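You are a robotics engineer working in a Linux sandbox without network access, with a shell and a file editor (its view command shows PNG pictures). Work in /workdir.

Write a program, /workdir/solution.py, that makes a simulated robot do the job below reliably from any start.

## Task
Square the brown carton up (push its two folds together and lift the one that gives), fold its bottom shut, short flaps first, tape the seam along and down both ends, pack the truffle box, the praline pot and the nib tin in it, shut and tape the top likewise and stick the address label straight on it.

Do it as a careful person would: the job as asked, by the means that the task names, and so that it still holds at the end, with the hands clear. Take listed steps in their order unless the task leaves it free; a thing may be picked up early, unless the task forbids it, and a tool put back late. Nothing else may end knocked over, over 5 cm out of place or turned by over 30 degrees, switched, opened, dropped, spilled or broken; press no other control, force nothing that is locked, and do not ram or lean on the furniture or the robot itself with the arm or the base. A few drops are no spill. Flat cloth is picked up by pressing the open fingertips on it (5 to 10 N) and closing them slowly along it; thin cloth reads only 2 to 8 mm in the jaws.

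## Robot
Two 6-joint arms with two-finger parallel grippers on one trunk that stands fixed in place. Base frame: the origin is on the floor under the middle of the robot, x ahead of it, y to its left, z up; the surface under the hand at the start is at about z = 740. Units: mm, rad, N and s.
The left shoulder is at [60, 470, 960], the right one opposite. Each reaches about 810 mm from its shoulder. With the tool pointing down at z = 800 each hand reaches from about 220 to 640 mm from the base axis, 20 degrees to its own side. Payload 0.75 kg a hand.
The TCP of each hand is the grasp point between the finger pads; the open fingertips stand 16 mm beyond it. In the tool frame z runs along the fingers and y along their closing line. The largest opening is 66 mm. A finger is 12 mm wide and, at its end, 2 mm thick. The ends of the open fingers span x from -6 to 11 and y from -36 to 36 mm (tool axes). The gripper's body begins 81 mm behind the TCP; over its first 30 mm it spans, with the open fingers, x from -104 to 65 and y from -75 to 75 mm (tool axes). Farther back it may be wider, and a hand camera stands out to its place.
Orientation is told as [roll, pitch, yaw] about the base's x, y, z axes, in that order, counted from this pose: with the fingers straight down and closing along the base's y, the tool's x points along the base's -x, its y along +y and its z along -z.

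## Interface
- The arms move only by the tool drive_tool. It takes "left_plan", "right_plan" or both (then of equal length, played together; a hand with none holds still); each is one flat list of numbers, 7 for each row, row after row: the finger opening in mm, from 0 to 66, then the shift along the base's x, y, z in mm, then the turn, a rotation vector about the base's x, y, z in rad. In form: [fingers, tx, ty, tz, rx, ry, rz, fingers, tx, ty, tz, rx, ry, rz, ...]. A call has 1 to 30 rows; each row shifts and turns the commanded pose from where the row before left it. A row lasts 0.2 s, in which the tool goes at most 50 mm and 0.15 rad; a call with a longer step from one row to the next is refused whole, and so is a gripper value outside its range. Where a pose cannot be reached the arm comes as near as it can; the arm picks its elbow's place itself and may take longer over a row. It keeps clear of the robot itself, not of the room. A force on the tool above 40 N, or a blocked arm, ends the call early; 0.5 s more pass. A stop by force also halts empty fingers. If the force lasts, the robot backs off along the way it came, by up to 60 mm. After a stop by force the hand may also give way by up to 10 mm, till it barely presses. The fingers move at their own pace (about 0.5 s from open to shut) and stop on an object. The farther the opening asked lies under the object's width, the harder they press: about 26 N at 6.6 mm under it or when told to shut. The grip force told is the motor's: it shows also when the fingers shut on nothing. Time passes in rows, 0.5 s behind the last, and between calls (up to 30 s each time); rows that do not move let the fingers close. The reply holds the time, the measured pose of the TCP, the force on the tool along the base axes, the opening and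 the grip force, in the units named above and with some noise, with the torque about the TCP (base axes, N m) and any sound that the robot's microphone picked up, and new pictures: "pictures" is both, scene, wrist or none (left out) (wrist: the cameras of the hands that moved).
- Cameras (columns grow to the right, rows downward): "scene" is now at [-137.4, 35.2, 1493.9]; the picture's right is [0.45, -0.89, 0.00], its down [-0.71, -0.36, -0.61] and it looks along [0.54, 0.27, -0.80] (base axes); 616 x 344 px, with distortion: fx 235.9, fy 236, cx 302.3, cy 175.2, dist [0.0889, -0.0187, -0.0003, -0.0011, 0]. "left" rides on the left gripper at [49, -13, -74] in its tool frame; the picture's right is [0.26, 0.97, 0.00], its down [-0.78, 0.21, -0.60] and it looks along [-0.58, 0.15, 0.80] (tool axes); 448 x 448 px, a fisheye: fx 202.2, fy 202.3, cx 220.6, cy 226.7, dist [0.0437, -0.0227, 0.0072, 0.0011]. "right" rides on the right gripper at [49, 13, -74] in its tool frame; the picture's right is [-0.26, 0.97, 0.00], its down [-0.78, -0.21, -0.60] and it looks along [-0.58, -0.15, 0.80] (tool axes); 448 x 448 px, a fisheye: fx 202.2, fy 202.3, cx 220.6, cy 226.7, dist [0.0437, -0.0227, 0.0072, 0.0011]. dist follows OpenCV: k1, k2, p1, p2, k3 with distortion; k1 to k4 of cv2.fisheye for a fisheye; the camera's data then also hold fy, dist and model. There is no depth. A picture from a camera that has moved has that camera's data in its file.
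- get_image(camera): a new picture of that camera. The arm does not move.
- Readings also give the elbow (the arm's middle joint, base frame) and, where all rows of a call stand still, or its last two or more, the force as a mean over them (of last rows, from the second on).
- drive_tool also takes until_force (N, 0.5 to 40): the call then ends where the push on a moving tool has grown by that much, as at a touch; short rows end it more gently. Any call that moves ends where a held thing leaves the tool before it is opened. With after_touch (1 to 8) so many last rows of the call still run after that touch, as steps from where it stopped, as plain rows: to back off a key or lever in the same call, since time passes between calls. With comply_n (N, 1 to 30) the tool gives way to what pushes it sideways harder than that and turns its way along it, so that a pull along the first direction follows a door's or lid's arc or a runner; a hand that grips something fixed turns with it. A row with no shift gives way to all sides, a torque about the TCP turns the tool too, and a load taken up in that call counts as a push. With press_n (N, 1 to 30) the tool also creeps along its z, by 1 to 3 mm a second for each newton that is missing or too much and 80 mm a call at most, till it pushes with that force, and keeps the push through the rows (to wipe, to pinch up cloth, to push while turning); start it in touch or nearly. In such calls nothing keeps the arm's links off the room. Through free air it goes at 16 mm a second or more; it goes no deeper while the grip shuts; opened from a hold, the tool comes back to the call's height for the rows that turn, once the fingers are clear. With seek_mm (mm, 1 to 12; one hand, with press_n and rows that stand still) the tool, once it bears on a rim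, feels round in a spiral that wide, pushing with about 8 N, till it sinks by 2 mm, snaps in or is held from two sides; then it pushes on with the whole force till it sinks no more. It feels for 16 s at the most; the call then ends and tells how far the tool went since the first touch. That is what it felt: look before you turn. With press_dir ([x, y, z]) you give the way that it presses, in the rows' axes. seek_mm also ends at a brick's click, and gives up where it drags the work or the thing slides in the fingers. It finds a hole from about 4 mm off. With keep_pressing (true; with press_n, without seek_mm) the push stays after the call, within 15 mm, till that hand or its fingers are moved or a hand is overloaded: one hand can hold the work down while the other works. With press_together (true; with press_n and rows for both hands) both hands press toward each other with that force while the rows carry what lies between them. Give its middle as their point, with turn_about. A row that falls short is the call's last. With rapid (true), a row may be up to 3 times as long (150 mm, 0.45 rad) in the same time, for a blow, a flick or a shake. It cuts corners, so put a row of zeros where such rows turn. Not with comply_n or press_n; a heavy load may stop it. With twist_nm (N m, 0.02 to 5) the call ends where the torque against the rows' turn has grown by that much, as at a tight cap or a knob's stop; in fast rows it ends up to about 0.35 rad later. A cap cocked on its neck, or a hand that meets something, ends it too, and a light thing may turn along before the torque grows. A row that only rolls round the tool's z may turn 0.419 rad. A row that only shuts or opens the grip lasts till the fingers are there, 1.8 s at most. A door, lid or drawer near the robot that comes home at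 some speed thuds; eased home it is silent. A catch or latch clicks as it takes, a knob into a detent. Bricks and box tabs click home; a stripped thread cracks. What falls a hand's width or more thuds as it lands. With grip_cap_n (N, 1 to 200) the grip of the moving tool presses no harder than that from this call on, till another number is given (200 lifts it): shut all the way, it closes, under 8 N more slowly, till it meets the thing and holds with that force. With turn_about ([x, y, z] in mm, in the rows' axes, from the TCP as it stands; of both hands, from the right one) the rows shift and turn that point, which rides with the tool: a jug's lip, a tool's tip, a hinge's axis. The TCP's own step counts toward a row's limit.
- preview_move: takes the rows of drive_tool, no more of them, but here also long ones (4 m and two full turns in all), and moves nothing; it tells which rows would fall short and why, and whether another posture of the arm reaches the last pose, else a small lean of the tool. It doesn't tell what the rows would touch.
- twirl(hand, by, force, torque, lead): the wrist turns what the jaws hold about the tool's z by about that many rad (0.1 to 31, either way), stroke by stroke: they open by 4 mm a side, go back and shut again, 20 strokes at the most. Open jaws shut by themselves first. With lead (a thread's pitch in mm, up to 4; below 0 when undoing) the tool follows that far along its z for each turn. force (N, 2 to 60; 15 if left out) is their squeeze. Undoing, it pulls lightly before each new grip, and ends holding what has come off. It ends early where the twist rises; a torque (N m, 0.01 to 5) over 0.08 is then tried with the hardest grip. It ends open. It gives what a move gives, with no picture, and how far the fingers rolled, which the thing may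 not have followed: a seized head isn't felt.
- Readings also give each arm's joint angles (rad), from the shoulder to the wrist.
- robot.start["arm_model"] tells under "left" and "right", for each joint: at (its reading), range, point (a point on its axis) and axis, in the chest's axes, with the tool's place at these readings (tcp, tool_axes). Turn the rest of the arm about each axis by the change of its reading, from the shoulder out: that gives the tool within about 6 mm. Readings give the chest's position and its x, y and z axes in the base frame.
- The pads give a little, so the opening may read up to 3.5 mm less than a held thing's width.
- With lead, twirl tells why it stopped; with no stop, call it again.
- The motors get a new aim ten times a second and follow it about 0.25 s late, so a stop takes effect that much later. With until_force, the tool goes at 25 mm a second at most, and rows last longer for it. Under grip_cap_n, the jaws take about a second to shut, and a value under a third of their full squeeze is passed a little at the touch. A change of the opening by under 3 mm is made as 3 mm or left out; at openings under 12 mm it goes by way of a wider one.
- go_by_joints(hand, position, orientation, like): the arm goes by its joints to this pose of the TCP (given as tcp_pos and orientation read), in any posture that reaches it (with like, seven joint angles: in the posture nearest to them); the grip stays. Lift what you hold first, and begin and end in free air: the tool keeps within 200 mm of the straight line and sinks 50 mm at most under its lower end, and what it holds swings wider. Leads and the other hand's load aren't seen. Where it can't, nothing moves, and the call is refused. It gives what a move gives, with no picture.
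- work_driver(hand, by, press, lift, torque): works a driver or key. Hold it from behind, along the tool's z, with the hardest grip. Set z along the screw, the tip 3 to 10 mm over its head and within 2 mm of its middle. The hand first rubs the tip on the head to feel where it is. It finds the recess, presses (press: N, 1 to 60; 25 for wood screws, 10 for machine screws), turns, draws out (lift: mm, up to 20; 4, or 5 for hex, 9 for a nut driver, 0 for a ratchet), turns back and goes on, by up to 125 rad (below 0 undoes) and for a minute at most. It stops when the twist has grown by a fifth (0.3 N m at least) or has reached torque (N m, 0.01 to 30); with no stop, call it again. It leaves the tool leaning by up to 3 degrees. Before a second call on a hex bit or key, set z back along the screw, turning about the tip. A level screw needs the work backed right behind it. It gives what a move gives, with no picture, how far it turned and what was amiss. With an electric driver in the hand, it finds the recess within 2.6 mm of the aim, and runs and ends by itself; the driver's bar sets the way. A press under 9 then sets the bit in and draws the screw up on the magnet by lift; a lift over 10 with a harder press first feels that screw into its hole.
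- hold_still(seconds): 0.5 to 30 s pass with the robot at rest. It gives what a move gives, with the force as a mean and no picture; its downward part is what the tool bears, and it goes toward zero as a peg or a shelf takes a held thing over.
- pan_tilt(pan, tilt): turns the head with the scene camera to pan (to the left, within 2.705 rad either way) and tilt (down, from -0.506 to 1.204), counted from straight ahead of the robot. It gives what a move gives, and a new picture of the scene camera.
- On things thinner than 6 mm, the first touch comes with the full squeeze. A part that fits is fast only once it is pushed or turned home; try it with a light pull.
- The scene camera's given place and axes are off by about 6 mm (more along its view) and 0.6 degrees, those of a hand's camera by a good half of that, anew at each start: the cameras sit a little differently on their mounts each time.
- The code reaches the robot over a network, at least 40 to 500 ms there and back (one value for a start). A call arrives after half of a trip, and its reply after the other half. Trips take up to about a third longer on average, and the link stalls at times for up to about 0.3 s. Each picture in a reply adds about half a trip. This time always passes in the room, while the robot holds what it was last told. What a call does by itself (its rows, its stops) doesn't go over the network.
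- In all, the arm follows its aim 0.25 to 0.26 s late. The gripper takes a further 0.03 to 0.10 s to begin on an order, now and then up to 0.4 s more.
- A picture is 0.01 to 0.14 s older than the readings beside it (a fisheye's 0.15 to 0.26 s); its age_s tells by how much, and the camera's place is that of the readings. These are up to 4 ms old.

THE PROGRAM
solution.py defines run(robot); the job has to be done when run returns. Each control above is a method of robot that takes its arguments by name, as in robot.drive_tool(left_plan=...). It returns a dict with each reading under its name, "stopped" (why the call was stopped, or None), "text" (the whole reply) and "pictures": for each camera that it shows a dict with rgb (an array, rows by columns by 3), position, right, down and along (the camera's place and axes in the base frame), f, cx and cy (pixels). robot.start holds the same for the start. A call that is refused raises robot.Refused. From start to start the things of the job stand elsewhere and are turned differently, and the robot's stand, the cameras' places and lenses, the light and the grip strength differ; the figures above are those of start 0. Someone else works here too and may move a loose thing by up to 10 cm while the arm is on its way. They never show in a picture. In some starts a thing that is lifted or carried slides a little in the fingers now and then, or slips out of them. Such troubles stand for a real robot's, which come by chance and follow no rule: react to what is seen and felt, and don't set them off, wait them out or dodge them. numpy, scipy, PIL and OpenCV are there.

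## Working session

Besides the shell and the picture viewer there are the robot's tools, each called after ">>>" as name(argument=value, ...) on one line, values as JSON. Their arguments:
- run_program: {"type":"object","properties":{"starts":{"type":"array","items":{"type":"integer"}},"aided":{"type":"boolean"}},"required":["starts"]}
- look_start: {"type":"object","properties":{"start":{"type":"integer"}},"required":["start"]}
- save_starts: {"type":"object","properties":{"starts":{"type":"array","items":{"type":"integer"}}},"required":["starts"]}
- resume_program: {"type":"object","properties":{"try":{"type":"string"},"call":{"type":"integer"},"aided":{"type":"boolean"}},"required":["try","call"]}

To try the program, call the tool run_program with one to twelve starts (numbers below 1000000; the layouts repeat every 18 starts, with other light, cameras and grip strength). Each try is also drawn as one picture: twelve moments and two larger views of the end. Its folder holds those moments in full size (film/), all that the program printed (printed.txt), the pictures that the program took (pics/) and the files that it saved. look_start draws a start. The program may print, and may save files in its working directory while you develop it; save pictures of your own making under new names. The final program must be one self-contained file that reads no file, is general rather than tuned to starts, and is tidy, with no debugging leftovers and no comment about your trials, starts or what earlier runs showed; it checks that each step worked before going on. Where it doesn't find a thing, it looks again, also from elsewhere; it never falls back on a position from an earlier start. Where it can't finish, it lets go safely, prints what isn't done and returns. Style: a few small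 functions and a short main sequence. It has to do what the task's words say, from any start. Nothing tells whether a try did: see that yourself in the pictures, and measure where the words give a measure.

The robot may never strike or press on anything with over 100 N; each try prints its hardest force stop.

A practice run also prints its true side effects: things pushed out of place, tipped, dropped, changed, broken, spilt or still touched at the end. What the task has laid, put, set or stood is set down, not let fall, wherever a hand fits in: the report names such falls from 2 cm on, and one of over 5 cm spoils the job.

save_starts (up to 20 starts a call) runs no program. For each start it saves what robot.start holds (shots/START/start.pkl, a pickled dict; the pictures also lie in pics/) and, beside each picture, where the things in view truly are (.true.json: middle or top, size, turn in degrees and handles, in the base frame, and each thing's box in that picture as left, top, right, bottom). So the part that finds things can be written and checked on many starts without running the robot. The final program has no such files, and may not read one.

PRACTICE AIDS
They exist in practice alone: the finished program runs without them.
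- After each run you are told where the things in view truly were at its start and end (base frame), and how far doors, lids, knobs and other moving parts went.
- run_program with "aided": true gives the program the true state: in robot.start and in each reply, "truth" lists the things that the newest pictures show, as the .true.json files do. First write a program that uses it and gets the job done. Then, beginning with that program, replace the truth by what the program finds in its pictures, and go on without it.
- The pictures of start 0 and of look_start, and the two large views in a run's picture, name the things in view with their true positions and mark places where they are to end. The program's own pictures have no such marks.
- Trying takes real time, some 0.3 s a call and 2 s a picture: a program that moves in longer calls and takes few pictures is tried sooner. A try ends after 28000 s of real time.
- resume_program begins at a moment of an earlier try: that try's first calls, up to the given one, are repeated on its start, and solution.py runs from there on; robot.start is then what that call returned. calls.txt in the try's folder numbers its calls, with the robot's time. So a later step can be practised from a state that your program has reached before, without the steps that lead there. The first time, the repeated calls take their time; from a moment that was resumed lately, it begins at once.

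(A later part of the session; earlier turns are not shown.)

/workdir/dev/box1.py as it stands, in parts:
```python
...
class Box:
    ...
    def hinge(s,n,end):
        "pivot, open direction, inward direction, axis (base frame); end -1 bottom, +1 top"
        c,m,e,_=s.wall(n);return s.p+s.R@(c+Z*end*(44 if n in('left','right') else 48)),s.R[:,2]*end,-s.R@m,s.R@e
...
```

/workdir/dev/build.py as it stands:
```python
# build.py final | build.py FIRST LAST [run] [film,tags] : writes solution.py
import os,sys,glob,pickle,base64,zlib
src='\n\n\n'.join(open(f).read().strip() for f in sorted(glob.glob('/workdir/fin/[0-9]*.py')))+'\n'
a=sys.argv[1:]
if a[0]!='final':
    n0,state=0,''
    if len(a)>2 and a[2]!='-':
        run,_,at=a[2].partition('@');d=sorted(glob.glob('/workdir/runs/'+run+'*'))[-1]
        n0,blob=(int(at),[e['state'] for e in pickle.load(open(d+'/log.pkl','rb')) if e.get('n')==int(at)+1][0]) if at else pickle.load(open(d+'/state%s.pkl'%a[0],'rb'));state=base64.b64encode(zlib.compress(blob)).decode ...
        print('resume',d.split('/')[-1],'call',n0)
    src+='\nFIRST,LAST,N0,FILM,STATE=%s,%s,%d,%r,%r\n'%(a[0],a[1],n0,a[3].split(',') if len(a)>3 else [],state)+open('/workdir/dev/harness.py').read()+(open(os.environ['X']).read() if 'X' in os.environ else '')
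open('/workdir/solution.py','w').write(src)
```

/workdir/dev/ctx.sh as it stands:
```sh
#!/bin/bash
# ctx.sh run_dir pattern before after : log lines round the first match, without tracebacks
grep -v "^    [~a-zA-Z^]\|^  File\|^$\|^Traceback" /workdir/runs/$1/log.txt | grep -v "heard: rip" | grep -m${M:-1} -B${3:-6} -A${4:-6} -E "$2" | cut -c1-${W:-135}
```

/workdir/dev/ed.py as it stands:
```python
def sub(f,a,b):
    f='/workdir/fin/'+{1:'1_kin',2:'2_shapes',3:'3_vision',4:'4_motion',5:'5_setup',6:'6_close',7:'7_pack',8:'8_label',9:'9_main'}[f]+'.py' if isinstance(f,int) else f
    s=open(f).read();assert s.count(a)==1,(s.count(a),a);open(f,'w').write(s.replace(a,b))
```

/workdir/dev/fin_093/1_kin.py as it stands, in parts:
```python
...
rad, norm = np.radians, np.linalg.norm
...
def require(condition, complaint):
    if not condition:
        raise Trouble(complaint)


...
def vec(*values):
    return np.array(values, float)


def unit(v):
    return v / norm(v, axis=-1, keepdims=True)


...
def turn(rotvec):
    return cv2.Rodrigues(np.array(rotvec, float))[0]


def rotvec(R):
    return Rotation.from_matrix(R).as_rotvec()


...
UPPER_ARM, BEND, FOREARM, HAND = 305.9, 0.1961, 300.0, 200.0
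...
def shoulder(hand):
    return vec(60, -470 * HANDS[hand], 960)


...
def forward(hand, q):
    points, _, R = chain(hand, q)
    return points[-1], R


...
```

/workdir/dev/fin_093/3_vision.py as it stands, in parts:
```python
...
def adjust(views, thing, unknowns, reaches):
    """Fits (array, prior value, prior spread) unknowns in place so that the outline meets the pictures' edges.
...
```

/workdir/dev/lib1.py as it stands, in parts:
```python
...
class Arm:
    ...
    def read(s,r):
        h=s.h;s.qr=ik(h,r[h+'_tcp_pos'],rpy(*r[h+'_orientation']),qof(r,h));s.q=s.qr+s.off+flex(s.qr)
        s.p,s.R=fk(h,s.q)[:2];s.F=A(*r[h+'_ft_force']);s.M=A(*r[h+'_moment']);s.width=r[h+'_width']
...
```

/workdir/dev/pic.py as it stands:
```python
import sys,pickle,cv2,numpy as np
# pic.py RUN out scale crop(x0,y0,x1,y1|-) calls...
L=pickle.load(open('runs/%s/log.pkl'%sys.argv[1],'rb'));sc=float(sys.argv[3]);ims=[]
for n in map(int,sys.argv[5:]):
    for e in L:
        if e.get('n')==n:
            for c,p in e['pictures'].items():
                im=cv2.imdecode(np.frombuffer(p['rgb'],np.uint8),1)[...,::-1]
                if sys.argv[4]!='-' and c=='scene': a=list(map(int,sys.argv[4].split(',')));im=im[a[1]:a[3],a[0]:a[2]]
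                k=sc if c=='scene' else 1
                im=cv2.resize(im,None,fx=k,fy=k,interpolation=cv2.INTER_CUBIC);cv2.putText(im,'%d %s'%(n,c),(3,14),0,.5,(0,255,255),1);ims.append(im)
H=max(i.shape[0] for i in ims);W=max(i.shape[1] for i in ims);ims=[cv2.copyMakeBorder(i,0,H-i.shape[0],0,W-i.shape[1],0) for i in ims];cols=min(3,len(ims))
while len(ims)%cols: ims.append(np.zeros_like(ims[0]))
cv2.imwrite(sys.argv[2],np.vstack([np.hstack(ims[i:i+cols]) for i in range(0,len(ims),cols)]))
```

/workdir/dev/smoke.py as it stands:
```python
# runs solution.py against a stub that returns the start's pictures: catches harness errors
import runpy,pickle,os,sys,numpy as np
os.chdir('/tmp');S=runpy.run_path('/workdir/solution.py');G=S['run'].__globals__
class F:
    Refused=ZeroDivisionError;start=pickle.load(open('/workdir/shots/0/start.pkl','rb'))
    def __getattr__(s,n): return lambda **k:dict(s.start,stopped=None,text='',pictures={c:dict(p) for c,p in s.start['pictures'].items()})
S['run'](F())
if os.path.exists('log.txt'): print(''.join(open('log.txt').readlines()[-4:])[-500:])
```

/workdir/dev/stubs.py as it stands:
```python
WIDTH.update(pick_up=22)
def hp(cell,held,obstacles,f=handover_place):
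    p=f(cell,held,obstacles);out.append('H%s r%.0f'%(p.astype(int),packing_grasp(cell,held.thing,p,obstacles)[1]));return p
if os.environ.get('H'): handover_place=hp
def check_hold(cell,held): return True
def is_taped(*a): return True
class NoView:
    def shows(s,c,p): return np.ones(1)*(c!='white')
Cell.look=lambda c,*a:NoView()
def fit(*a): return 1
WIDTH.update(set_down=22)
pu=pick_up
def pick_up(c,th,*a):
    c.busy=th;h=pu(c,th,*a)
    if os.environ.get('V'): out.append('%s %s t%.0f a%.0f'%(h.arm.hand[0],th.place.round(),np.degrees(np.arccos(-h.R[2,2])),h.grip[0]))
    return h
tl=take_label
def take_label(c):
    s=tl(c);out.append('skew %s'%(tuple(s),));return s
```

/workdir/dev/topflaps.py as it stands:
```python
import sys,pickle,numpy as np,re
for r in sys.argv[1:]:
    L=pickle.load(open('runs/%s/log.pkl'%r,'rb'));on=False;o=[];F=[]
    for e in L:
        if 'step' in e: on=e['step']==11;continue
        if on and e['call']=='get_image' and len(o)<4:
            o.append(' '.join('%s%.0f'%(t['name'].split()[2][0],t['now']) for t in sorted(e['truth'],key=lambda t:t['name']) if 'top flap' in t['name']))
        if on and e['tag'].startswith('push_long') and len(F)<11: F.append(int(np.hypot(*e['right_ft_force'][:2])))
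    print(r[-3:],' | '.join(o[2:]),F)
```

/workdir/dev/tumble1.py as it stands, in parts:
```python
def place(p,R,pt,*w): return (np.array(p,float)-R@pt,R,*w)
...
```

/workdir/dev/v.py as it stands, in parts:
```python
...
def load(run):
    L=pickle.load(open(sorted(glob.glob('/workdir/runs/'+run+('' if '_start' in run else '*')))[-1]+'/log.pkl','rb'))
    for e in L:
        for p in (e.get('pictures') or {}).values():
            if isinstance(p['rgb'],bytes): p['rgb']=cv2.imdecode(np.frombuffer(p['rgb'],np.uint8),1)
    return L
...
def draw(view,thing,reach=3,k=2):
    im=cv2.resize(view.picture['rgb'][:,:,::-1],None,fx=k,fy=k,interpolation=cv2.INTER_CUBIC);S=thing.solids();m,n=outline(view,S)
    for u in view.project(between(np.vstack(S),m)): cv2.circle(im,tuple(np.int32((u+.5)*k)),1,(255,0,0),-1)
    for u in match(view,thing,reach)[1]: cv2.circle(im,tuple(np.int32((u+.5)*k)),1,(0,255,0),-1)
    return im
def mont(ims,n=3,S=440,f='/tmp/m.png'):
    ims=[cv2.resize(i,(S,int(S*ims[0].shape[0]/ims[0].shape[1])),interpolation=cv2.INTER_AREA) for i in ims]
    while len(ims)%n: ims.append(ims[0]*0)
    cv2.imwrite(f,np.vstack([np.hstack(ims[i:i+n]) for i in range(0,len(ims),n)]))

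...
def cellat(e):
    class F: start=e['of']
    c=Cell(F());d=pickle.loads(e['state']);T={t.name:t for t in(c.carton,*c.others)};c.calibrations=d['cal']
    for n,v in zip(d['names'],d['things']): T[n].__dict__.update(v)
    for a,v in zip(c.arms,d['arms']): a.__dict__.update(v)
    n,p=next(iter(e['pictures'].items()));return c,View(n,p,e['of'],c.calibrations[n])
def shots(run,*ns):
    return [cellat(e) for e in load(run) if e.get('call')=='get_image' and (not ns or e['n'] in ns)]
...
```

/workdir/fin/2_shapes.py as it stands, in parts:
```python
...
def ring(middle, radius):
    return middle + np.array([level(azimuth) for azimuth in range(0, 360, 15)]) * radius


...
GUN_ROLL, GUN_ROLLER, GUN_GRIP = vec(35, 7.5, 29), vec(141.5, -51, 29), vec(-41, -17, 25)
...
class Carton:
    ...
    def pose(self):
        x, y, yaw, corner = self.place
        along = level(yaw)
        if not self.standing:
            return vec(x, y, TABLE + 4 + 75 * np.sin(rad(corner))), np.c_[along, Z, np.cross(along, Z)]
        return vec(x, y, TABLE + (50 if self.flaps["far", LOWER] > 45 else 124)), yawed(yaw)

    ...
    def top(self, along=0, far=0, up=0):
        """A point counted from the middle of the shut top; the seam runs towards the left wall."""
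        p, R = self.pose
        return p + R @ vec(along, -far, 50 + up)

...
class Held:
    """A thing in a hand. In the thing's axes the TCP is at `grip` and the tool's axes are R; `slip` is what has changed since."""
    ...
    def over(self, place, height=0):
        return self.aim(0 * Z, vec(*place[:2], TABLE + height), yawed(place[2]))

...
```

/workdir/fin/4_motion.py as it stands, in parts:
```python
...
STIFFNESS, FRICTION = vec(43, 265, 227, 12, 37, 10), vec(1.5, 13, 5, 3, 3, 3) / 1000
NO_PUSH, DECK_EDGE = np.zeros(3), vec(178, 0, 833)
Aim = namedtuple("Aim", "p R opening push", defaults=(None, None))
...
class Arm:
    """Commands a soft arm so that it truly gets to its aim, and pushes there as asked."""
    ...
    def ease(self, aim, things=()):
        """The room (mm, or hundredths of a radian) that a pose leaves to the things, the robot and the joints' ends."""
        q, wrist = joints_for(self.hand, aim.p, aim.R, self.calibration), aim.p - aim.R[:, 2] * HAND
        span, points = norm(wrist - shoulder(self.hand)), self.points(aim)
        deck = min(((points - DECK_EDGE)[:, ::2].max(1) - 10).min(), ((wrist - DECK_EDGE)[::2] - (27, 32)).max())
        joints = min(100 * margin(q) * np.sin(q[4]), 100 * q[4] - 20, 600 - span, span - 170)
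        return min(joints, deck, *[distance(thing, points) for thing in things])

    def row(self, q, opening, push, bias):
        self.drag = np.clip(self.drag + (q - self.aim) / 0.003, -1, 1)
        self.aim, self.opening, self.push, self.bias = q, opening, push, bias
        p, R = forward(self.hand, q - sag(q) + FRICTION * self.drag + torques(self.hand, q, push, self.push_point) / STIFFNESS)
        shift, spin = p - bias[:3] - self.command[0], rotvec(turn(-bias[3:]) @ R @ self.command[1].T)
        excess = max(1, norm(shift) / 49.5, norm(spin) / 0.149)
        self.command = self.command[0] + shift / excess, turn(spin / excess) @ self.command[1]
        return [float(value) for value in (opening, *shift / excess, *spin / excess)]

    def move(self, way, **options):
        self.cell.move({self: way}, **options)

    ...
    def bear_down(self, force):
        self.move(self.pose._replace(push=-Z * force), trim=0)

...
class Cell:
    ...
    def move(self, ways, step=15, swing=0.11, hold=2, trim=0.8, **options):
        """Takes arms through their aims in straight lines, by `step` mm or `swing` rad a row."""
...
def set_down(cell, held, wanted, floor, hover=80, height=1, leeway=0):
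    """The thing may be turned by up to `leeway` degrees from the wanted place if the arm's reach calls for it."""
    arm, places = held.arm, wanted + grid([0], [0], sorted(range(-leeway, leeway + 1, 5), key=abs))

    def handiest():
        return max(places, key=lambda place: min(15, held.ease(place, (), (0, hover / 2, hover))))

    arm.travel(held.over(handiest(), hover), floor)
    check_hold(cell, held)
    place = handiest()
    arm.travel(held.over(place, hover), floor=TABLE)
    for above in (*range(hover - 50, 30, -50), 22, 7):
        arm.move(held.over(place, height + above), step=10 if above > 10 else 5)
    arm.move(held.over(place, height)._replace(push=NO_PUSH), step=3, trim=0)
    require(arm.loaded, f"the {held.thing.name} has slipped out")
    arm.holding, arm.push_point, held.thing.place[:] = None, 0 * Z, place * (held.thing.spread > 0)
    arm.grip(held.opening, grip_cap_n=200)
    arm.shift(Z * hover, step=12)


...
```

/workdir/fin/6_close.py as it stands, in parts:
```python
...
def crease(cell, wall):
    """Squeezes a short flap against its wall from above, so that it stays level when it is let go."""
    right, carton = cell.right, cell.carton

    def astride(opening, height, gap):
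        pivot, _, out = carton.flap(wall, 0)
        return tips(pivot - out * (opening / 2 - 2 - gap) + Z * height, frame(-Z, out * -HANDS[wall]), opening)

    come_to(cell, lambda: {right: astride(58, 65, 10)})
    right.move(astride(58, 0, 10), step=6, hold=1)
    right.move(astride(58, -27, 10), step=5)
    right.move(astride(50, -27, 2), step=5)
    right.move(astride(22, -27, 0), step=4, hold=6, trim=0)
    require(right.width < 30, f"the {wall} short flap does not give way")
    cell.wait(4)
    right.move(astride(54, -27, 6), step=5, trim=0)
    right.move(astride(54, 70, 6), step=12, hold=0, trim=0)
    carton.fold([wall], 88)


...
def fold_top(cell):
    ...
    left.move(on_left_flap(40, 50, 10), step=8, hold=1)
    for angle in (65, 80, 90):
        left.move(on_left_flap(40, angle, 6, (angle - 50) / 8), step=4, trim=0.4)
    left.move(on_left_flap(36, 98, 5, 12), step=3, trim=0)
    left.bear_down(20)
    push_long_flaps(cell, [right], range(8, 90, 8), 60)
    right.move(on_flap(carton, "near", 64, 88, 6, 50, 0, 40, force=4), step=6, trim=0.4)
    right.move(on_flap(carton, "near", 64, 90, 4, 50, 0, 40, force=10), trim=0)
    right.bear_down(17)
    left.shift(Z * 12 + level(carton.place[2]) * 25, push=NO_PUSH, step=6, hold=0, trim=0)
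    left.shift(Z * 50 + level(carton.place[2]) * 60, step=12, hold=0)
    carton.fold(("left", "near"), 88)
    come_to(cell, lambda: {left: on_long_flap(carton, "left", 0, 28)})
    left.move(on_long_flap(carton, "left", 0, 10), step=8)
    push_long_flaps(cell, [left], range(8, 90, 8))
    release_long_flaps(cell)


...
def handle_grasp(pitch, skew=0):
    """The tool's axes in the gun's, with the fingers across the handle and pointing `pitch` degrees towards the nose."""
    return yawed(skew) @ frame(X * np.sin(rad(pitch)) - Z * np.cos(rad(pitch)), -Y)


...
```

```bash
cd /workdir; awk '/== step 5/{f=1} f' runs/100_start123/log.txt | grep -m3 "fit s carton" | cut -c1-100;  W=230 bash dev/ctx.sh 100_start123 "out of reach" 7 26
```

```text
  180 fit s carton [384,-159,124,93] q 92 err [ 0.7 -2.5  0.8  5.2] z864
  183 fit s carton [386,-158,123,93] q 100 err [ 2.7 -1.5 -0.5  5.1] z864
215 roll<run_tape R[330,-62,1113] e[-7,8,2] F[0,-7,4] w21.8 
      held [100] slip [0,-4,1,-1,0,-3] roller [95,1,13] vs truth [-7,0,2]
217 roll<run_tape R[319,-56,1117] e[-17,13,-14] F[-3,-7,-8] w21.8 
      held [100] slip [0,-4,1,-1,0,-3] roller [111,13,17] vs truth [-8,-1,1]
219 roll<run_tape R[267,52,1074] e[3,8,2] F[-1,-15,-7] w21.8 
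220 roll<run_tape R[265,55,1073] e[4,7,2] F[-1,-14,-7] w21.8 
      held [100] slip [0,-4,2,-1,0,-3] roller [113,-1,26] vs truth [-6,1,4]
   >> right hand out of reach, approached as far as the arm can: row 3 (row 3: the arm is stretched; short by 3.0 mm and 0.0 rad)
222 roll<run_tape R[257,64,1066] e[3,5,15] F[0,-6,-4] w21.8 
<run_path>.Trouble: a pose is out of reach
223 manages<stand_back L[408,-61,931] e[0,0,1] F[1,-2,-1] w29.9 
224 travel<park L[318,480,1067] e[-2,0,7] F[6,0,2] w29.9 
   >> right hand out of reach, approached as far as the arm can: row 2 (row 2: the arm is stretched; short by 12.0 mm and 0.017 rad)
225 travel<set_down R[262,59,1088] e[-115,193,-116] F[1,21,-14] w21.8 
   >> right hand out of reach, approached as far as the arm can: row 1 (row 1: the arm is stretched; short by 13.0 mm and 0.017 rad)
   >> stopped in row 2 (right hand): the arm was blocked; the commanded pose is now the measured one
226 travel<set_down R[263,58,1090] e[-98,211,-157] F[0,-5,-4] w21.8 
   >> right hand out of reach, approached as far as the arm can: row 4 (row 4: the arm is stretched; short by 29.0 mm and 0.052 rad)
   >> stopped in row 4 (right hand): the force on the tool passed its limit at 40 N (the readings are from after the stop); the commanded pose is now the measured one
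227 travel<set_down R[267,56,1102] e[-80,221,-188] F[0,-7,-4] w21.8 
== end call 227 cpu 26
```

```bash
cd /workdir && cat dev/dry2.py | head -70; cat /tmp/d.sh
```

```text
# dry2.py [layouts] : runs the final modules against an ideal robot; prints the tightest margins per step. env OFF=seed for joint offsets
exec(open('/workdir/dev/v.py').read())
import traceback,warnings;warnings.simplefilter('ignore')
LAY=pickle.load(open('/workdir/dev/layouts.pkl','rb'));START=pickle.load(open('/workdir/shots/0/start.pkl','rb'))
def setq(c,a,q):
    p,R=forward(a.hand,q);c.reply[a.hand+'_tcp_pos']=p;c.reply[a.hand+'_orientation']=Rotation.from_matrix(R@DOWN.T).as_euler('xyz');c.reply[a.hand+'_joint angles']=np.insert(q,2,0)
def tag():
    f=sys._getframe(2)
    while f.f_code.co_name in('play','move','both','shift','grip','travel','park','roll','carry','come_to','push_long_flaps','hold_down'): f=f.f_back
    return '%s:%d'%(f.f_code.co_name,f.f_lineno)
def limb(a,q):
    P=chain(a.hand,q+a.calibration[6:12])[0];return np.linspace(P[2],P[4],7)
def note(k,v,t):
    if v<W.get(k,(1e9,))[0]: W[k]=(v,t)
def play(c,tracks,hold,trim,**o):
    t=tag();N[0]+=1+len(next(iter(tracks.values())))//30;N[1]+=len(next(iter(tracks.values())))+hold+2.5
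    for i in range(len(next(iter(tracks.values())))):
        for a,tr in tracks.items():
            q,w,push=tr[i];h=a.hand[0].upper();note(h+'jump',-abs(q-a.aim).max()*100+25,t);a.row(q,w,push,a.bias);p,R=a.goal[:2];wr=p-R[:,2]*200;sp=norm(wr-shoulder(a.hand))
            note(h+'lim',100*margin(q),t+'q%d'%(1+np.argmin(np.minimum(q-LOWEST,HIGHEST-q))));note(h+'q5',100*q[4]-10,t);note(h+'reach',min(603-sp,sp-160),t);note(h+'deck',max(wr[0]-205,wr[2]-860),t)
            H=a.points(Aim(p,R,w))
            for th in c.others:
                if not(th is getattr(c,'busy',0) and step not in(turn_over,fold_top)) and not(th is c.label and step is stick_label): note(h+th.name.split()[-1],distance(th,H),t)
            if step in(pack_next,stick_label) and 'set_down' not in t and 'lay_label' not in t: note(h+'carton',distance(c.carton,H),t)
        if i%2==0:
            A,B=[a.points(a.goal._replace(opening=a.opening)) for a in c.arms];LA,LB=[limb(a,a.aim) for a in c.arms];d=lambda u,v:norm(u[:,None]-v,axis=2).min()
            note('arms',min(d(A,B)-15,d(A,LB)-40,d(LA,B)-40,d(LA,LB)-70),t)
    for a in tracks: setq(c,a,a.aim);c.reply[a.hand+'_width']=a.opening if a.opening>0 else WIDTH.get(t.split(':')[0],3)
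EDGE=[269,271,321,286,234,329,241,281,274,231,229,294,281,239,274,234,284,274]
WIDTH={};SKIP=set()
d0=drag_into_place
def drag_into_place(c): d0(c);c.dragged=c.carton.place[:3].copy()
Cell.play=play;Cell.track=lambda c,*a,**k:0;Cell.wait=lambda *a:0;Cell.look=lambda c,*a:[0]*len(a)
def find(c,th,*a): th.place[:3]=[v for n,v in LAY[k].items() if n.endswith(th.name.split()[-1])][0]
Cell.find=find
class Fake:
    Refused=ZeroDivisionError
    def __getattr__(s,n): return lambda **k:0
if os.path.exists('/workdir/dev/stubs.py'): exec(open('/workdir/dev/stubs.py').read())
for k in [int(x) for x in sys.argv[1:]] or range(18):
    f=Fake();f.start=dict(START);c=Cell(f);out=[];N=[0,0]
    if os.environ.get('OFF'):
        for a in c.arms: a.calibration[6:12]=np.random.default_rng([k,int(os.environ['OFF']),HANDS[a.hand]+1]).normal(size=6)*ARM_SPREAD[6:12]
    for i,(name,step) in enumerate(STEPS):
        if step is calibrate:
            c.edge=EDGE[k]+float(os.environ.get('E',5))
            for th in c.others: c.find(th)
            continue
        if os.environ.get('SKIP') and 1<i<int(os.environ['SKIP']):
            if i>7 and c.goods: c.goods.pop()
            if i>10: c.carton.fold(WALLS,90)
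            c.carton.place[:]=391,-164,124,90;c.carton.standing=True
            for w in WALLS: c.carton.flaps[w,LOWER][0]=90
            continue
        if i>int(os.environ.get('L',99)): break
        W={}
        try: step(c)
        except Exception: out.append(traceback.format_exc()[-400:]);break
        if step is square_up and os.environ.get('V'): out.append(str(c.dragged))
        if i>=int(os.environ.get('F',0)): out+=['%s=%.0f(%s)'%(n,v,t) for n,(v,t) in W.items() if v<float(os.environ.get('M',8))]
    print(k,*out,'| calls %d t %.0f'%(N[0],N[1]*.2) if os.environ.get('V') else '')
cd /workdir; (timeout 280 python3 dev/dry2.py 0 2 5 9 > /tmp/a & OFF=1 timeout 280 python3 dev/dry2.py 1 4 11 15 >/tmp/b; wait); cat /tmp/a /tmp/b | sed -E 's/[LR]jump=[-0-9]*\([a-z_:0-9]*\)//g' | cut -c1-330
```

```bash
cd /workdir && sed -n 1,100p fin/1_kin.py | grep -n "def \|^[A-Z]" | cut -c1-170; cat > /tmp/t.py <<'E'
exec(open('/workdir/dev/v.py').read())
for s in range(120,132):
    L=load('100_start%d'%s);st=None;best={}
    for e in L:
        if 'step' in e: st=e['step'];continue
        if e['call']=='get_image' and st in(5,12) and 'run_tape' in e['tag'] or (e['call']=='get_image' and st in (5,12) and 'roll' in e['tag']):
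            c,v=cellat(e);a=c.right
            p,R=a.command;sp=norm(p-R[:,2]*HAND-shoulder('right'));p,R=forward('right',a.q);s2=norm(p-R[:,2]*HAND-shoulder('right'))
            if sp>best.get(st,(0,))[0]: best[st]=(round(sp),round(s2),e['n'],c.carton.place[:3].round().tolist(),(c.calibrations['right'][6:12]*57).round(1).tolist() if st==5 else '')
    print(s,*best.values())
E
python3 /tmp/t.py
```

```text
12:X, Y, Z = np.eye(3)
13:FLAT = X + Y
14:TABLE = 740.0
15:HANDS = {"left": -1, "right": 1}
23:def require(condition, complaint):
30:def vec(*values):
34:def unit(v):
38:def grid(*axes):
42:def turn(rotvec):
46:def rotvec(R):
50:def wrap(angle, period=2 * np.pi):
54:def level(azimuth):
58:def heading(v):
62:def yawed(azimuth):
66:def frame(z, y):
70:DOWN = frame(-Z, Y)
73:def lean(azimuth, tilt, roll=0):
80:UPPER_ARM, BEND, FOREARM, HAND = 305.9, 0.1961, 300.0, 200.0
81:LOWEST = vec(-3.054, -1.815, 0.25, -3.054, -1.832, -3.054)
82:HIGHEST = vec(3.054, 1.2217, 2.9, 3.054, 2.199, 3.054)
85:def shoulder(hand):
89:def chain(hand, q):
120 (552, 530, 251, [396.0, -167.0, 127.0], [-0.4, -0.1, -0.1, 1.2, -1.2, -2.3]) (545, 543, 559, [391.0, -164.0, 124.0], '')
121 (550, 547, 242, [397.0, -159.0, 129.0], [0.3, -0.1, 0.3, -1.1, 0.3, -3.9]) (524, 495, 648, [398.0, -163.0, 126.0], '')
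122 (578, 551, 262, [402.0, -160.0, 127.0], [0.1, 0.0, 0.2, -1.1, 2.4, 2.8])
123 (592, 599, 221, [386.0, -158.0, 123.0], [0.8, 0.1, -0.7, -3.2, -0.1, 1.7])
124 (570, 546, 256, [405.0, -164.0, 128.0], [0.3, -0.2, 0.5, -0.6, 2.2, -2.4]) (553, 561, 569, [394.0, -162.0, 125.0], '')
125 (544, 541, 187, [395.0, -162.0, 128.0], [0.0, 0.1, -0.6, 0.1, -0.7, 1.4]) (529, 538, 561, [393.0, -163.0, 125.0], '')
126 (537, 515, 251, [396.0, -169.0, 128.0], [0.8, 0.0, -0.1, -4.7, 0.9, -1.1]) (545, 538, 558, [392.0, -161.0, 124.0], '')
127 (566, 541, 252, [394.0, -160.0, 127.0], [-1.0, 0.4, 0.3, 3.6, 1.1, -2.9]) (563, 571, 606, [391.0, -162.0, 124.0], '')
128 (548, 546, 187, [401.0, -167.0, 128.0], [0.0, 0.3, -0.5, -0.7, 1.0, 3.1]) (533, 532, 562, [393.0, -160.0, 124.0], '')
129 (502, 477, 272, [393.0, -162.0, 127.0], [-0.1, 0.0, -0.5, 2.6, 0.9, 0.5]) (552, 542, 578, [395.0, -166.0, 125.0], '')
130 (568, 546, 263, [397.0, -161.0, 127.0], [-0.1, 0.2, -0.4, 1.0, -0.6, 3.2]) (558, 570, 620, [394.0, -165.0, 126.0], '')
131 (502, 478, 253, [401.0, -162.0, 128.0], [-0.5, -0.3, 0.1, 2.2, 0.3, -1.9]) (527, 536, 560, [399.0, -161.0, 123.0], '')
```

```bash
cd /workdir
python3 - <<'E'
exec(open('/workdir/dev/ed.py').read())
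sub(4,'''        shift, spin = p - bias[:3] - self.command[0], rotvec(turn(-bias[3:]) @ R @ self.command[1].T)
''','''        p, R = p - bias[:3], turn(-bias[3:]) @ R
        span = p - R[:, 2] * HAND - shoulder(self.hand)
        shift, spin = p - unit(span) * max(0, norm(span) - FULL_STRETCH) - self.command[0], rotvec(R @ self.command[1].T)
''')
sub(4,'NO_PUSH, DECK_EDGE = np.zeros(3), vec(178, 0, 833)','NO_PUSH, DECK_EDGE, FULL_STRETCH = np.zeros(3), vec(178, 0, 833), 598')
sub(4,'600 - span, span - 170','FULL_STRETCH - span, span - 170')
E
grep -h "out of reach, appr" runs/*/log.txt | cut -c1-150 | sort | uniq -c | sort -rn | head -5; W=200 bash dev/ctx.sh 100_start130 "passed its limit" 12 12
```

```text
      4    >> right hand out of reach, approached as far as the arm can: row 1 (row 1: joint 6 at its end (1 is at the shoulder); short by 8.0 mm and 0.087 ra
      2    >> right hand out of reach, approached as far as the arm can: row 1 (row 1: the arm would meet the robot's body; short by 7.0 mm and 0.0 rad)
      2    >> right hand out of reach, approached as far as the arm can: row 1 (row 1: the arm would meet the robot's body; short by 15.0 mm and 0.017 rad)
      2    >> right hand out of reach, approached as far as the arm can: row 1 (row 1: the arm would meet the robot's body; short by 12.0 mm and 0.052 rad)
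      2    >> right hand out of reach, approached as far as the arm can: row 1 (row 1: the arm would meet the robot's body; short by 12.0 mm and 0.017 rad)
550 manages<stand_back L[323,433,1059] e[2,-1,-4] F[-4,0,-4] w30.1 
551 travel<park L[322,477,1063] e[2,-3,3] F[5,0,3] w30.1 
552 travel<set_down R[473,-569,847] e[1,1,2] F[-1,2,-1] w21.7 
      held [0] slip [0,0,0,0,0,0] roller [-441,1,16] vs truth [-3,-16,63]
      held [0] slip [0,0,0,0,0,0] roller [-441,1,16] vs truth [-3,-16,63]
      held [0] slip [0,-11,0,0,0,0] roller [-440,7,52] vs truth [-2,-9,96]
      held [0] slip [0,11,0,0,0,0] roller [-440,3,-21] vs truth [-2,-15,29]
      held [0] slip [0,-23,0,0,0,0] roller [-439,19,86] vs truth [-1,4,127]
554 travel<set_down R[471,-567,846] e[-1,2,1] F[-2,2,-1] w21.7 
555 set_down<manages R[473,-573,790] e[1,-3,2] F[-5,4,6] w21.7 
556 set_down<manages R[479,-574,789] e[8,-4,16] F[-11,3,25] w21.7 
557 set_down<manages R[479,-574,775] e[7,-4,9] F[-1,2,34] w22.0 
   >> stopped in row 1 (right hand): the force on the tool passed its limit at 69 N (the readings are from after the stop); the commanded pose is now the measured one
558 set_down<manages R[474,-572,765] e[3,-2,-1] F[-1,0,1] w37.4 
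559 manages<stand_back R[476,-573,767] e[2,-1,2] F[-3,2,4] w65.8 
560 travel<park R[322,-482,1071] e[2,-2,11] F[0,0,-4] w65.8 
  561 fit s carton [394,-165,126,87] q 98 err [ 1.3  3.6  0.6 -0.2] z790
  561 fit s carton [395,-165,126,88] q 65 err [1.7 3.7 0.5 0.3] z790
  561 fit s carton [395,-165,126,88] q 65 err [1.6 3.8 0.5 0.3] z790
  561 fit s carton [395,-165,126,88] q 76 err [1.5 3.8 0.5 0.4] z790
  561 fit s carton [394,-165,126,88] q 98 err [1.1 3.8 0.6 0.1] z790
  561 fit s carton [395,-165,126,87] q 87 err [ 1.7  3.4  0.6 -0.1] z790
== step 12 taping the top call 561 cpu 122
  562 fit s carton [395,-165,126,87] q 98 err [ 1.4  3.6  0.6 -0.3] z790 flaps [53,55] bbf=90 btf=53 ftf=52 ltf=89 rbf=90 rtf=89
  563 fit s tape gun [513,-541,27] q 100 err [5.7 5.9 0.8] z769
```

```bash
cd /workdir && W=150 bash dev/ctx.sh 100_start130 "== step 12" 0 26 | grep -v "fit s carton" | head -30; python3 dev/pic.py 100_start130 /tmp/a.png 1 - $(awk '/== step 12/{f=1} f' runs/100_start130/log.txt | grep -m1 -o "^[0-9]* take_gun" | awk '{print $1+1}') 553
```

```text
== step 12 taping the top call 540 cpu 114
541 travel<pick_up R[467,-572,838] e[-5,-3,-2] F[-1,1,2] w49.7 
  542 fit r tape gun [501,-537,26] q 64 err [5.  6.4 2. ] z769
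543 pick_up<take_gun R[470,-571,808] e[-1,-1,-2] F[-4,3,3] w49.7 
  544 fit r tape gun [501,-536,26] q 56 err [5.1 6.6 2.1] z769
545 pick_up<take_gun R[471,-569,791] e[0,1,-2] F[-4,2,4] w49.7 
546 pick_up<take_gun R[471,-569,764] e[0,1,-1] F[-5,2,4] w49.7 
547 pick_up<take_gun R[472,-569,764] e[0,0,-1] F[-2,2,1] w22.0 
548 take_gun<tape_seam R[476,-570,829] e[5,-1,4] F[4,-2,-10] w21.7 
      held [0] slip [0,0,0,0,0,0] roller [-444,0,-32] vs truth [-2,-17,38]
      held [0] slip [0,0,0,0,0,0] roller [-444,0,-32] vs truth [-2,-17,38]
      held [0] slip [0,-11,0,0,0,0] roller [-444,-1,5] vs truth [-2,-17,72]
      held [44] slip [0,17,1,0,0,5] roller [-438,14,-89] vs truth [4,-3,-16]
      held [0] slip [0,-23,0,0,0,0] roller [-443,6,41] vs truth [-1,-9,104]
<run_path>.Trouble: the tape gun does not sit in the hand as it should
550 manages<stand_back L[323,433,1059] e[2,-1,-4] F[-4,0,-4] w30.1 
551 travel<park L[322,477,1063] e[2,-3,3] F[5,0,3] w30.1 
552 travel<set_down R[473,-569,847] e[1,1,2] F[-1,2,-1] w21.7 
      held [0] slip [0,0,0,0,0,0] roller [-441,1,16] vs truth [-3,-16,63]
      held [0] slip [0,0,0,0,0,0] roller [-441,1,16] vs truth [-3,-16,63]
      held [0] slip [0,-11,0,0,0,0] roller [-440,7,52] vs truth [-2,-9,96]
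      held [0] slip [0,11,0,0,0,0] roller [-440,3,-21] vs truth [-2,-15,29]
      held [0] slip [0,-23,0,0,0,0] roller [-439,19,86] vs truth [-1,4,127]
554 travel<set_down R[471,-567,846] e[-1,2,1] F[-2,2,-1] w21.7 
555 set_down<manages R[473,-573,790] e[1,-3,2] F[-5,4,6] w21.7 
556 set_down<manages R[479,-574,789] e[8,-4,16] F[-11,3,25] w21.7 
557 set_down<manages R[479,-574,775] e[7,-4,9] F[-1,2,34] w22.0 
```

View /tmp/a.png

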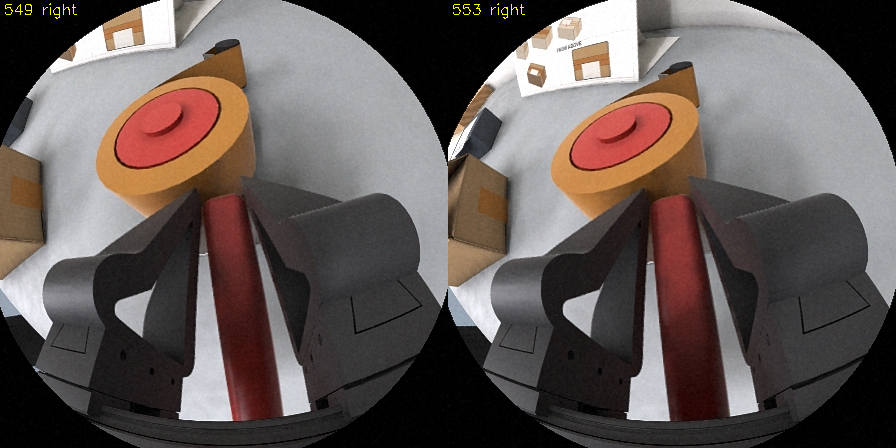

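```bash
cd /workdir && python3 - <<'E'
exec(open('/workdir/dev/ed.py').read())
sub(4,'''        arm.move(held.over(place, height + above), step=10 if above > 10 else 5)
''','''        arm.move(held.over(place, height + above), step=10 if above > 10 else 5)
        arm.error[2] = min(arm.error[2], 2)  # a thing that has landed early must not be forced down
''')
E
cat > /tmp/t.py <<'E'
exec(open('/workdir/dev/v.py').read())
ims=[]
for (c,v) in shots('100_start130',549,553):
    g=Held(c.right,c.gun,GUN_GRIP,handle_grasp(53),50);g.slack,g.colour,g.parts=0,'hub',[ring(GUN_ROLL+Z*25.5,37)]
    c.right.calibration=c.calibrations['right'];hinge=np.r_[g.R[:,1],0,0,0]
    for sw in (0,.1,.2,.3,.4,.5):
        g.slip[:]=hinge*sw
        q,=adjust([v],g,[(g.slip,hinge*(hinge@g.slip),g.spread)],(30,15,6,3,3));print(sw,round(q,2),g.slip*[57,57,57,1,1,1],end=' | ')
        if sw in(0,): g.slip[:]=0;ims.append(draw(v,g,30,1))
    print(hinge)
    g.slip[:]=-hinge*.2;g.slip[:]=vec(0,.25,0,0,0,0);ims.append(draw(v,g,30,1))
mont(ims,4,400)
E
python3 /tmp/t.py; for s in 120 121 124 125 126 127 128 129 130 131; do echo $s $(grep -A1 "take_gun<" runs/100_start$s/log.txt | grep held | cut -c11-45); done
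```

```text
0 0.0 [0. 0. 0. 0. 0. 0.] | 0.1 0.0 [ 0.  -5.7  0.   0.   0.   0. ] | 0.2 0.0 [  0.  -11.4   0.    0.    0.    0. ] | 0.3 0.0 [  0.  -17.1   0.    0.    0.    0. ] | 0.4 0.0 [  0.  -22.8   0.    0.    0.    0. ] | 0.5 0.0 [  0.  -28.5   0.    0.    0.    0. ] | [ 0. -1.  0.  0.  0.  0.]
0 0.0 [0. 0. 0. 0. 0. 0.] | 0.1 0.0 [ 0.  -5.7  0.   0.   0.   0. ] | 0.2 0.0 [  0.  -11.4   0.    0.    0.    0. ] | 0.3 0.0 [  0.  -17.1   0.    0.    0.    0. ] | 0.4 0.0 [  0.  -22.8   0.    0.    0.    0. ] | 0.5 0.0 [  0.  -28.5   0.    0.    0.    0. ] | [ 0. -1.  0.  0.  0.  0.]
120 [100] slip [0,-9,1,3,0,1] roller [ [85] slip [0,-9,1,3,0,0] roller [-
121 [100] slip [0,-6,1,1,0,-2] roller [100] slip [0,-6,1,2,0,-1] roller
124 [100] slip [0,-1,1,-1,0,-4] roller [100] slip [0,0,1,2,0,-2] roller [
125 [100] slip [0,-6,2,2,0,-1] roller [100] slip [0,-6,2,2,0,-2] roller
126 [100] slip [0,-8,0,5,0,0] roller [ [100] slip [0,-9,1,3,0,-1] roller
127 [100] slip [0,-5,2,0,0,-2] roller [100] slip [0,0,2,0,0,-2] roller [
128 [100] slip [0,-8,1,-1,0,-2] roller [100] slip [0,-8,1,1,0,1] roller [
129 [4] slip [0,0,0,1,0,1] roller [-48 [100] slip [0,-8,1,4,0,0] roller [
130 [100] slip [0,-1,2,1,0,-4] roller [0] slip [0,0,0,0,0,0] roller [-44 [100] slip [0,-1,1,2,0,-2] roller
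131 [38] slip [0,-6,5,2,0,-3] roller [ [100] slip [0,-9,0,2,0,1] roller [
```

View /tmp/m.png

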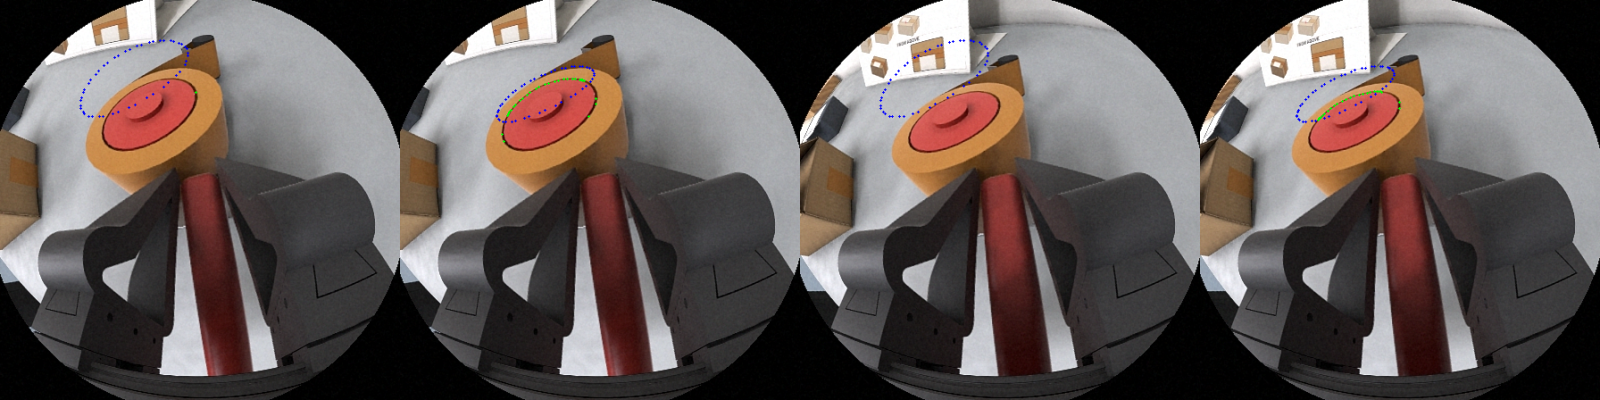

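```bash
cd /workdir && W=170 bash dev/ctx.sh 100_start131 "left the tool.*\$^|slipped out" 9 3; grep -n "== step 1[34]\|Trouble\|fit . tape gun" runs/100_start131/log.txt | awk -F: '$1>0' | tail -32 | cut -c1-110 | awk 'NR<=14'; python3 - <<'E'
import pickle
L=pickle.load(open('/workdir/runs/100_start131/log.pkl','rb'))
G=[e for e in L if e.get('call')=='get_image'][-8:]
print([(e['n'],*e['pictures']) for e in G],[t for e in G for t in e['truth'] if 'gun' in t['name']][-1])
E
```

```text
737:  671 fit s tape gun [650,-441,-108] q 44 err [ 59.1 -64.4  49.4] z789
739:  673 fit r tape gun [622,-433,-130] q 0 err [ 30.9 -56.5  27.2] z789
740:  673 fit r tape gun [625,-359,-175] q 19 err [ 33.6  18.3 -18.2] z789
741:  673 fit r tape gun [648,-451,-109] q 0 err [ 56.6 -74.4  47.8] z789
742:  673 fit r tape gun [633,-394,-130] q 5 err [ 41.9 -16.8  26.6] z789
745:  676 fit r tape gun [500,-542,26] q 0 err [ -90.5 -165.4    2.6] z789
746:  676 fit r tape gun [556,-388,53] q 18 err [-35.  -11.2  29.5] z789
747:  677 fit s tape gun [527,-526,24] q 0 err [ -63.6 -149.2    1.3] z789
748:  677 fit s tape gun [621,-432,-128] q 31 err [ 29.6 -55.5  29. ] z789
749:  678 fit l tape gun [500,-542,26] q 0 err [ -90.5 -165.4    2.6] z789
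750:  679 fit r tape gun [500,-542,26] q 0 err [ -90.5 -165.4    2.6] z789
751:  679 fit r tape gun [578,-304,66] q 37 err [-12.8  72.7  42.7] z789
757:    raise Trouble(f"the {thing.name} is not to be seen as it should be")
758:<run_path>.Trouble: the tape gun is not to be seen as it should be
[(679, 'right'), (684, 'scene'), (685, 'scene'), (687, 'right'), (690, 'right'), (691, 'scene'), (692, 'left'), (693, 'right')] {'name': 'red tape gun', 'centre': [591.0, -377.0, 789.0], 'size': [307.0, 125.0, 58.0], 'yaw': -157.0, 'tilt': 90, 'foot_top_z': [676.0, 903.0], 'handles': [[677.0, -341.0, 772.0]]}
```

```bash
cd /workdir && grep -v "^    [~a-zA-Z^]\|^  File\|^$\|^Traceback\|heard: rip" runs/100_start131/log.txt | awk '/== step 12/{f=1} f' | grep -B9 -A3 -m1 "left the tool\|thud" | cut -c1-140; python3 dev/pic.py 100_start131 /tmp/a.png 2 270,40,520,260 684 687 690
```

```text
      held [100] slip [0,-10,-3,1,0,2] roller [130,-2,-39] vs truth [-3,-2,1]
585 roll<run_tape R[287,-1,995] e[-1,-11,3] F[-1,-7,-4] w22.0 
      held [100] slip [0,-9,-1,1,0,1] roller [144,-3,-23] vs truth [-3,-1,1]
587 roll<run_tape R[280,5,1058] e[-8,-5,1] F[0,1,-8] w22.0 
      held [100] slip [0,-9,-1,1,0,1] roller [151,0,41] vs truth [-2,-1,1]
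589 travel<run_tape R[464,-284,1146] e[-17,0,0] F[8,3,0] w22.0 
590 travel<run_tape R[510,-349,1112] e[-16,1,1] F[1,0,-1] w22.0 
591 run_tape<tape_seam L[417,-65,895] e[0,2,-4] F[3,-4,-4] w0.0 
592 travel<park L[318,431,1067] e[-2,1,7] F[5,-1,1] w0.0 
   >> heard: thud
   >> stopped in row 5 (right hand): the held thing left the tool; the commanded pose is now the measured one
593 travel<set_down R[516,-392,1096] e[-66,62,250] F[-2,0,-2] w0.0 
<run_path>.Trouble: stopped in row 5 (right hand): the held thing left the tool; the commanded pose is now the measured one
```

View /tmp/a.png

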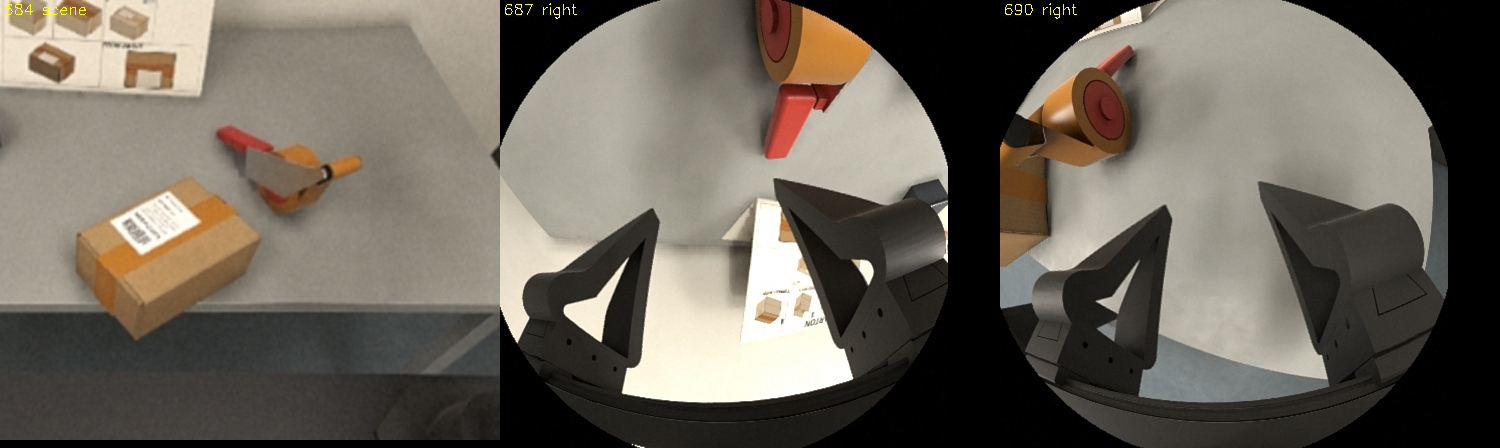

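```bash
cd /workdir; python3 - <<'E'
exec(open('/workdir/dev/ed.py').read())
sub(6,'astride(22, -27, 0)','astride(18, -28, 0)')
sub(6,'right.move(astride(54, -27, 6), step=5, trim=0)','right.move(astride(54, -28, 6), step=5, trim=0)')
sub(6,'astride(58, -27, 10)','astride(58, -28, 10)')
sub(6,'astride(50, -27, 2)','astride(50, -28, 2)')
sub(6,'''    right.bear_down(17)
''','''    right.bear_down(17)
    require(right.pose.p[2] > carton.top()[2] + 3, "the near long flap has not folded")
''')
E
python3 dev/smoke.py 2>&1 | tail -2; python3 dev/build.py 11 11 100_start122 crease,bear_down,release_long
```

```text
== end call 217 cpu 74

resume 100_start122 call 449
```

>>> resume_program(try="100_start122", call=449, aided=true)

```text
start 122: the program ran to its end; ended at 1066 s after 69 calls; force stops 0; side effects: none; picture: runs/101_start122/film.png
truly, at the start (base frame, mm): truffle box middle [400.0, 187.0, 757.0], turned 78.0 degrees; brown carton inside top [481.0, -128.0, 818.0], turned -106.0 degrees; praline pot middle [458.0, 61.0, 773.0], turned -46.0 degrees; nib tin middle [616.0, 263.0, 776.0], turned 177.0 degrees; address label middle [637.0, 104.0, 815.0], turned -70.0 degrees; brown carton front bottom flap middle [438.0, -115.0, 742.0], turned to 0.0 degrees (shut 90.0, open 0.0); brown carton left bottom flap middle [452.0, -82.0, 748.0], turned to 0.0 degrees (shut 90.0, open 0.0); brown carton back bottom flap middle [396.0, -259.0, 751.0], turned to 0.0 degrees (shut 90.0, open 0.0); brown carton left wall middle [531.0, -106.0, 748.0], turned to 2.0 degrees (shut 90.0, open 0.0); brown carton back wall middle [479.0, -283.0, 751.0], turned to 178.0 degrees (shut 90.0, open 0.0); brown carton left top flap middle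 [610.0, -129.0, 748.0], turned to 0.0 degrees (shut 90.0, open 0.0); brown carton front top flap middle [604.0, -164.0, 742.0], turned to 0.0 degrees (shut 90.0, open 0.0); brown carton back top flap middle [562.0, -308.0, 751.0], turned to 0.0 degrees (shut 90.0, open 0.0); label feeder middle [662.0, 113.0, 777.0], turned -70.0 degrees
truly, at the end (base frame, mm): brown carton middle [464.0, -117.0, 790.0], turned -55.0 degrees; truffle box middle [422.0, -178.0, 763.0], turned -145.0 degrees; praline pot middle [414.0, -121.0, 780.0], turned -9.0 degrees; address label middle [637.0, 104.0, 815.0], turned -70.0 degrees; brown carton back top flap middle [365.0, -191.0, 861.0], turned to 53.1 degrees (shut 90.0, open 0.0); brown carton right top flap middle [444.0, -223.0, 833.0], turned to 92.4 degrees (shut 90.0, open 0.0); brown carton back wall middle [340.0, -208.0, 790.0], turned to 91.2 degrees (shut 90.0, open 0.0); brown carton right wall middle [466.0, -254.0, 790.0], turned to 88.8 degrees (shut 90.0, open 0.0); red tape gun middle [505.0, -538.0, 769.0], turned 25.0 degrees; brown carton front top flap middle [439.0, -134.0, 862.0], turned to 51.6 degrees (shut 90.0, open 0.0); brown carton left top flap middle [360.0, -102.0, 836.0], turned to 87.9 degrees (shut 90.0, open 0.0)
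truly, parts that move: brown carton front bottom flap turns from 90 (shut) to 0 (open) degrees: 0 at the start, 0 to 90.3 on the way, 90 at the end; brown carton left bottom flap turns from 90 (shut) to 0 (open) degrees: 0 at the start, 0 to 145.7 on the way, 89.7 at the end; brown carton back bottom flap turns from 90 (shut) to 0 (open) degrees: 0 at the start, 0 to 90.3 on the way, 90 at the end; brown carton left wall turns from 90 (shut) to 0 (open) degrees: 2 at the start, 2 to 135 on the way, 88.8 at the end; brown carton back wall turns from 90 (shut) to 0 (open) degrees: 178 at the start, 45 to 178 on the way, 91.2 at the end; brown carton left top flap turns from 90 (shut) to 0 (open) degrees: 0 at the start, 0 to 99.9 on the way, 87.9 at the end; brown carton front top flap turns from 90 (shut) to 0 (open) degrees: 0 at the start, -0.6 to 90.3 on the way, 51.6 at the end; brown carton back top flap turns from 90 (shut) to 0 (open) degrees: 0 at the start, -1 to 90.9 on the way, 53.1 at the end
```

```bash
cd /workdir && grep -v "fit s" runs/101_start122/log.txt | grep "crease\|bear\|>>\|release" | cut -c1-150 | sed 's/b[bfrl]*f=90 //g'; python3 dev/topflaps.py 101_start122
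```

```text
467 crease<fold_top R[447,-239,853] e[0,3,3] F[0,1,6] w57.2 | fltf=52 lw=89 rrtf=88 [401,-163,124,89,790]
468 crease<fold_top R[448,-243,823] e[1,-1,1] F[2,1,6] w57.0 | fltf=52 lw=89 rrtf=122 [401,-163,124,89,790]
469 crease<fold_top R[446,-239,822] e[1,-1,0] F[1,0,4] w50.0 | fltf=52 lw=89 rrtf=122 [402,-164,124,89,790]
   >> stopped in row 4 (right hand): the held thing left the tool; the commanded pose is now the measured one
470 crease<fold_top R[449,-245,822] e[-4,5,0] F[-1,0,2] w16.8 | fltf=52 lw=89 rrtf=154 [396,-158,125,89,790]
471 crease<fold_top R[453,-247,823] e[0,3,1] F[-4,-1,-3] w16.8 | fltf=52 lw=89 rrtf=154 [399,-160,125,89,790]
473 crease<fold_top R[450,-238,826] e[4,2,4] F[6,2,-2] w53.8 | fltf=52 lw=89 rrtf=121 [400,-160,125,89,790]
474 crease<fold_top R[450,-237,927] e[4,3,7] F[1,0,-5] w53.8 | flltf=52 lw=89 rrtf=92 [400,-160,125,89,790]
483 bear_down<fold_top L[373,-68,848] e[2,4,0] F[-1,1,25] w0.0 | flltf=100 lw=89 rrtf=92 [402,-163,125,89,790]
497 bear_down<fold_top R[376,-186,855] e[-2,-4,0] F[0,1,18] w0.0 | btf=91 ltf=100 lw=89 rrtf=101 [402,-163,125,89,790]
515 release_long_flaps<fold_top L[424,-101,901] e[4,1,-4] F[1,-2,-4] w0.0 R[334,-185,906] e[-3,1,2] F[6,4,-4] w0.0 | btf=53 ftf=52 ltf=88 lw=89 rtf=92
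122 b0 f1 l52 r92 | b90 f1 l90 r92 [7, 9, 10, 10, 8, 6, 5, 3, 2, 0, 1]
```

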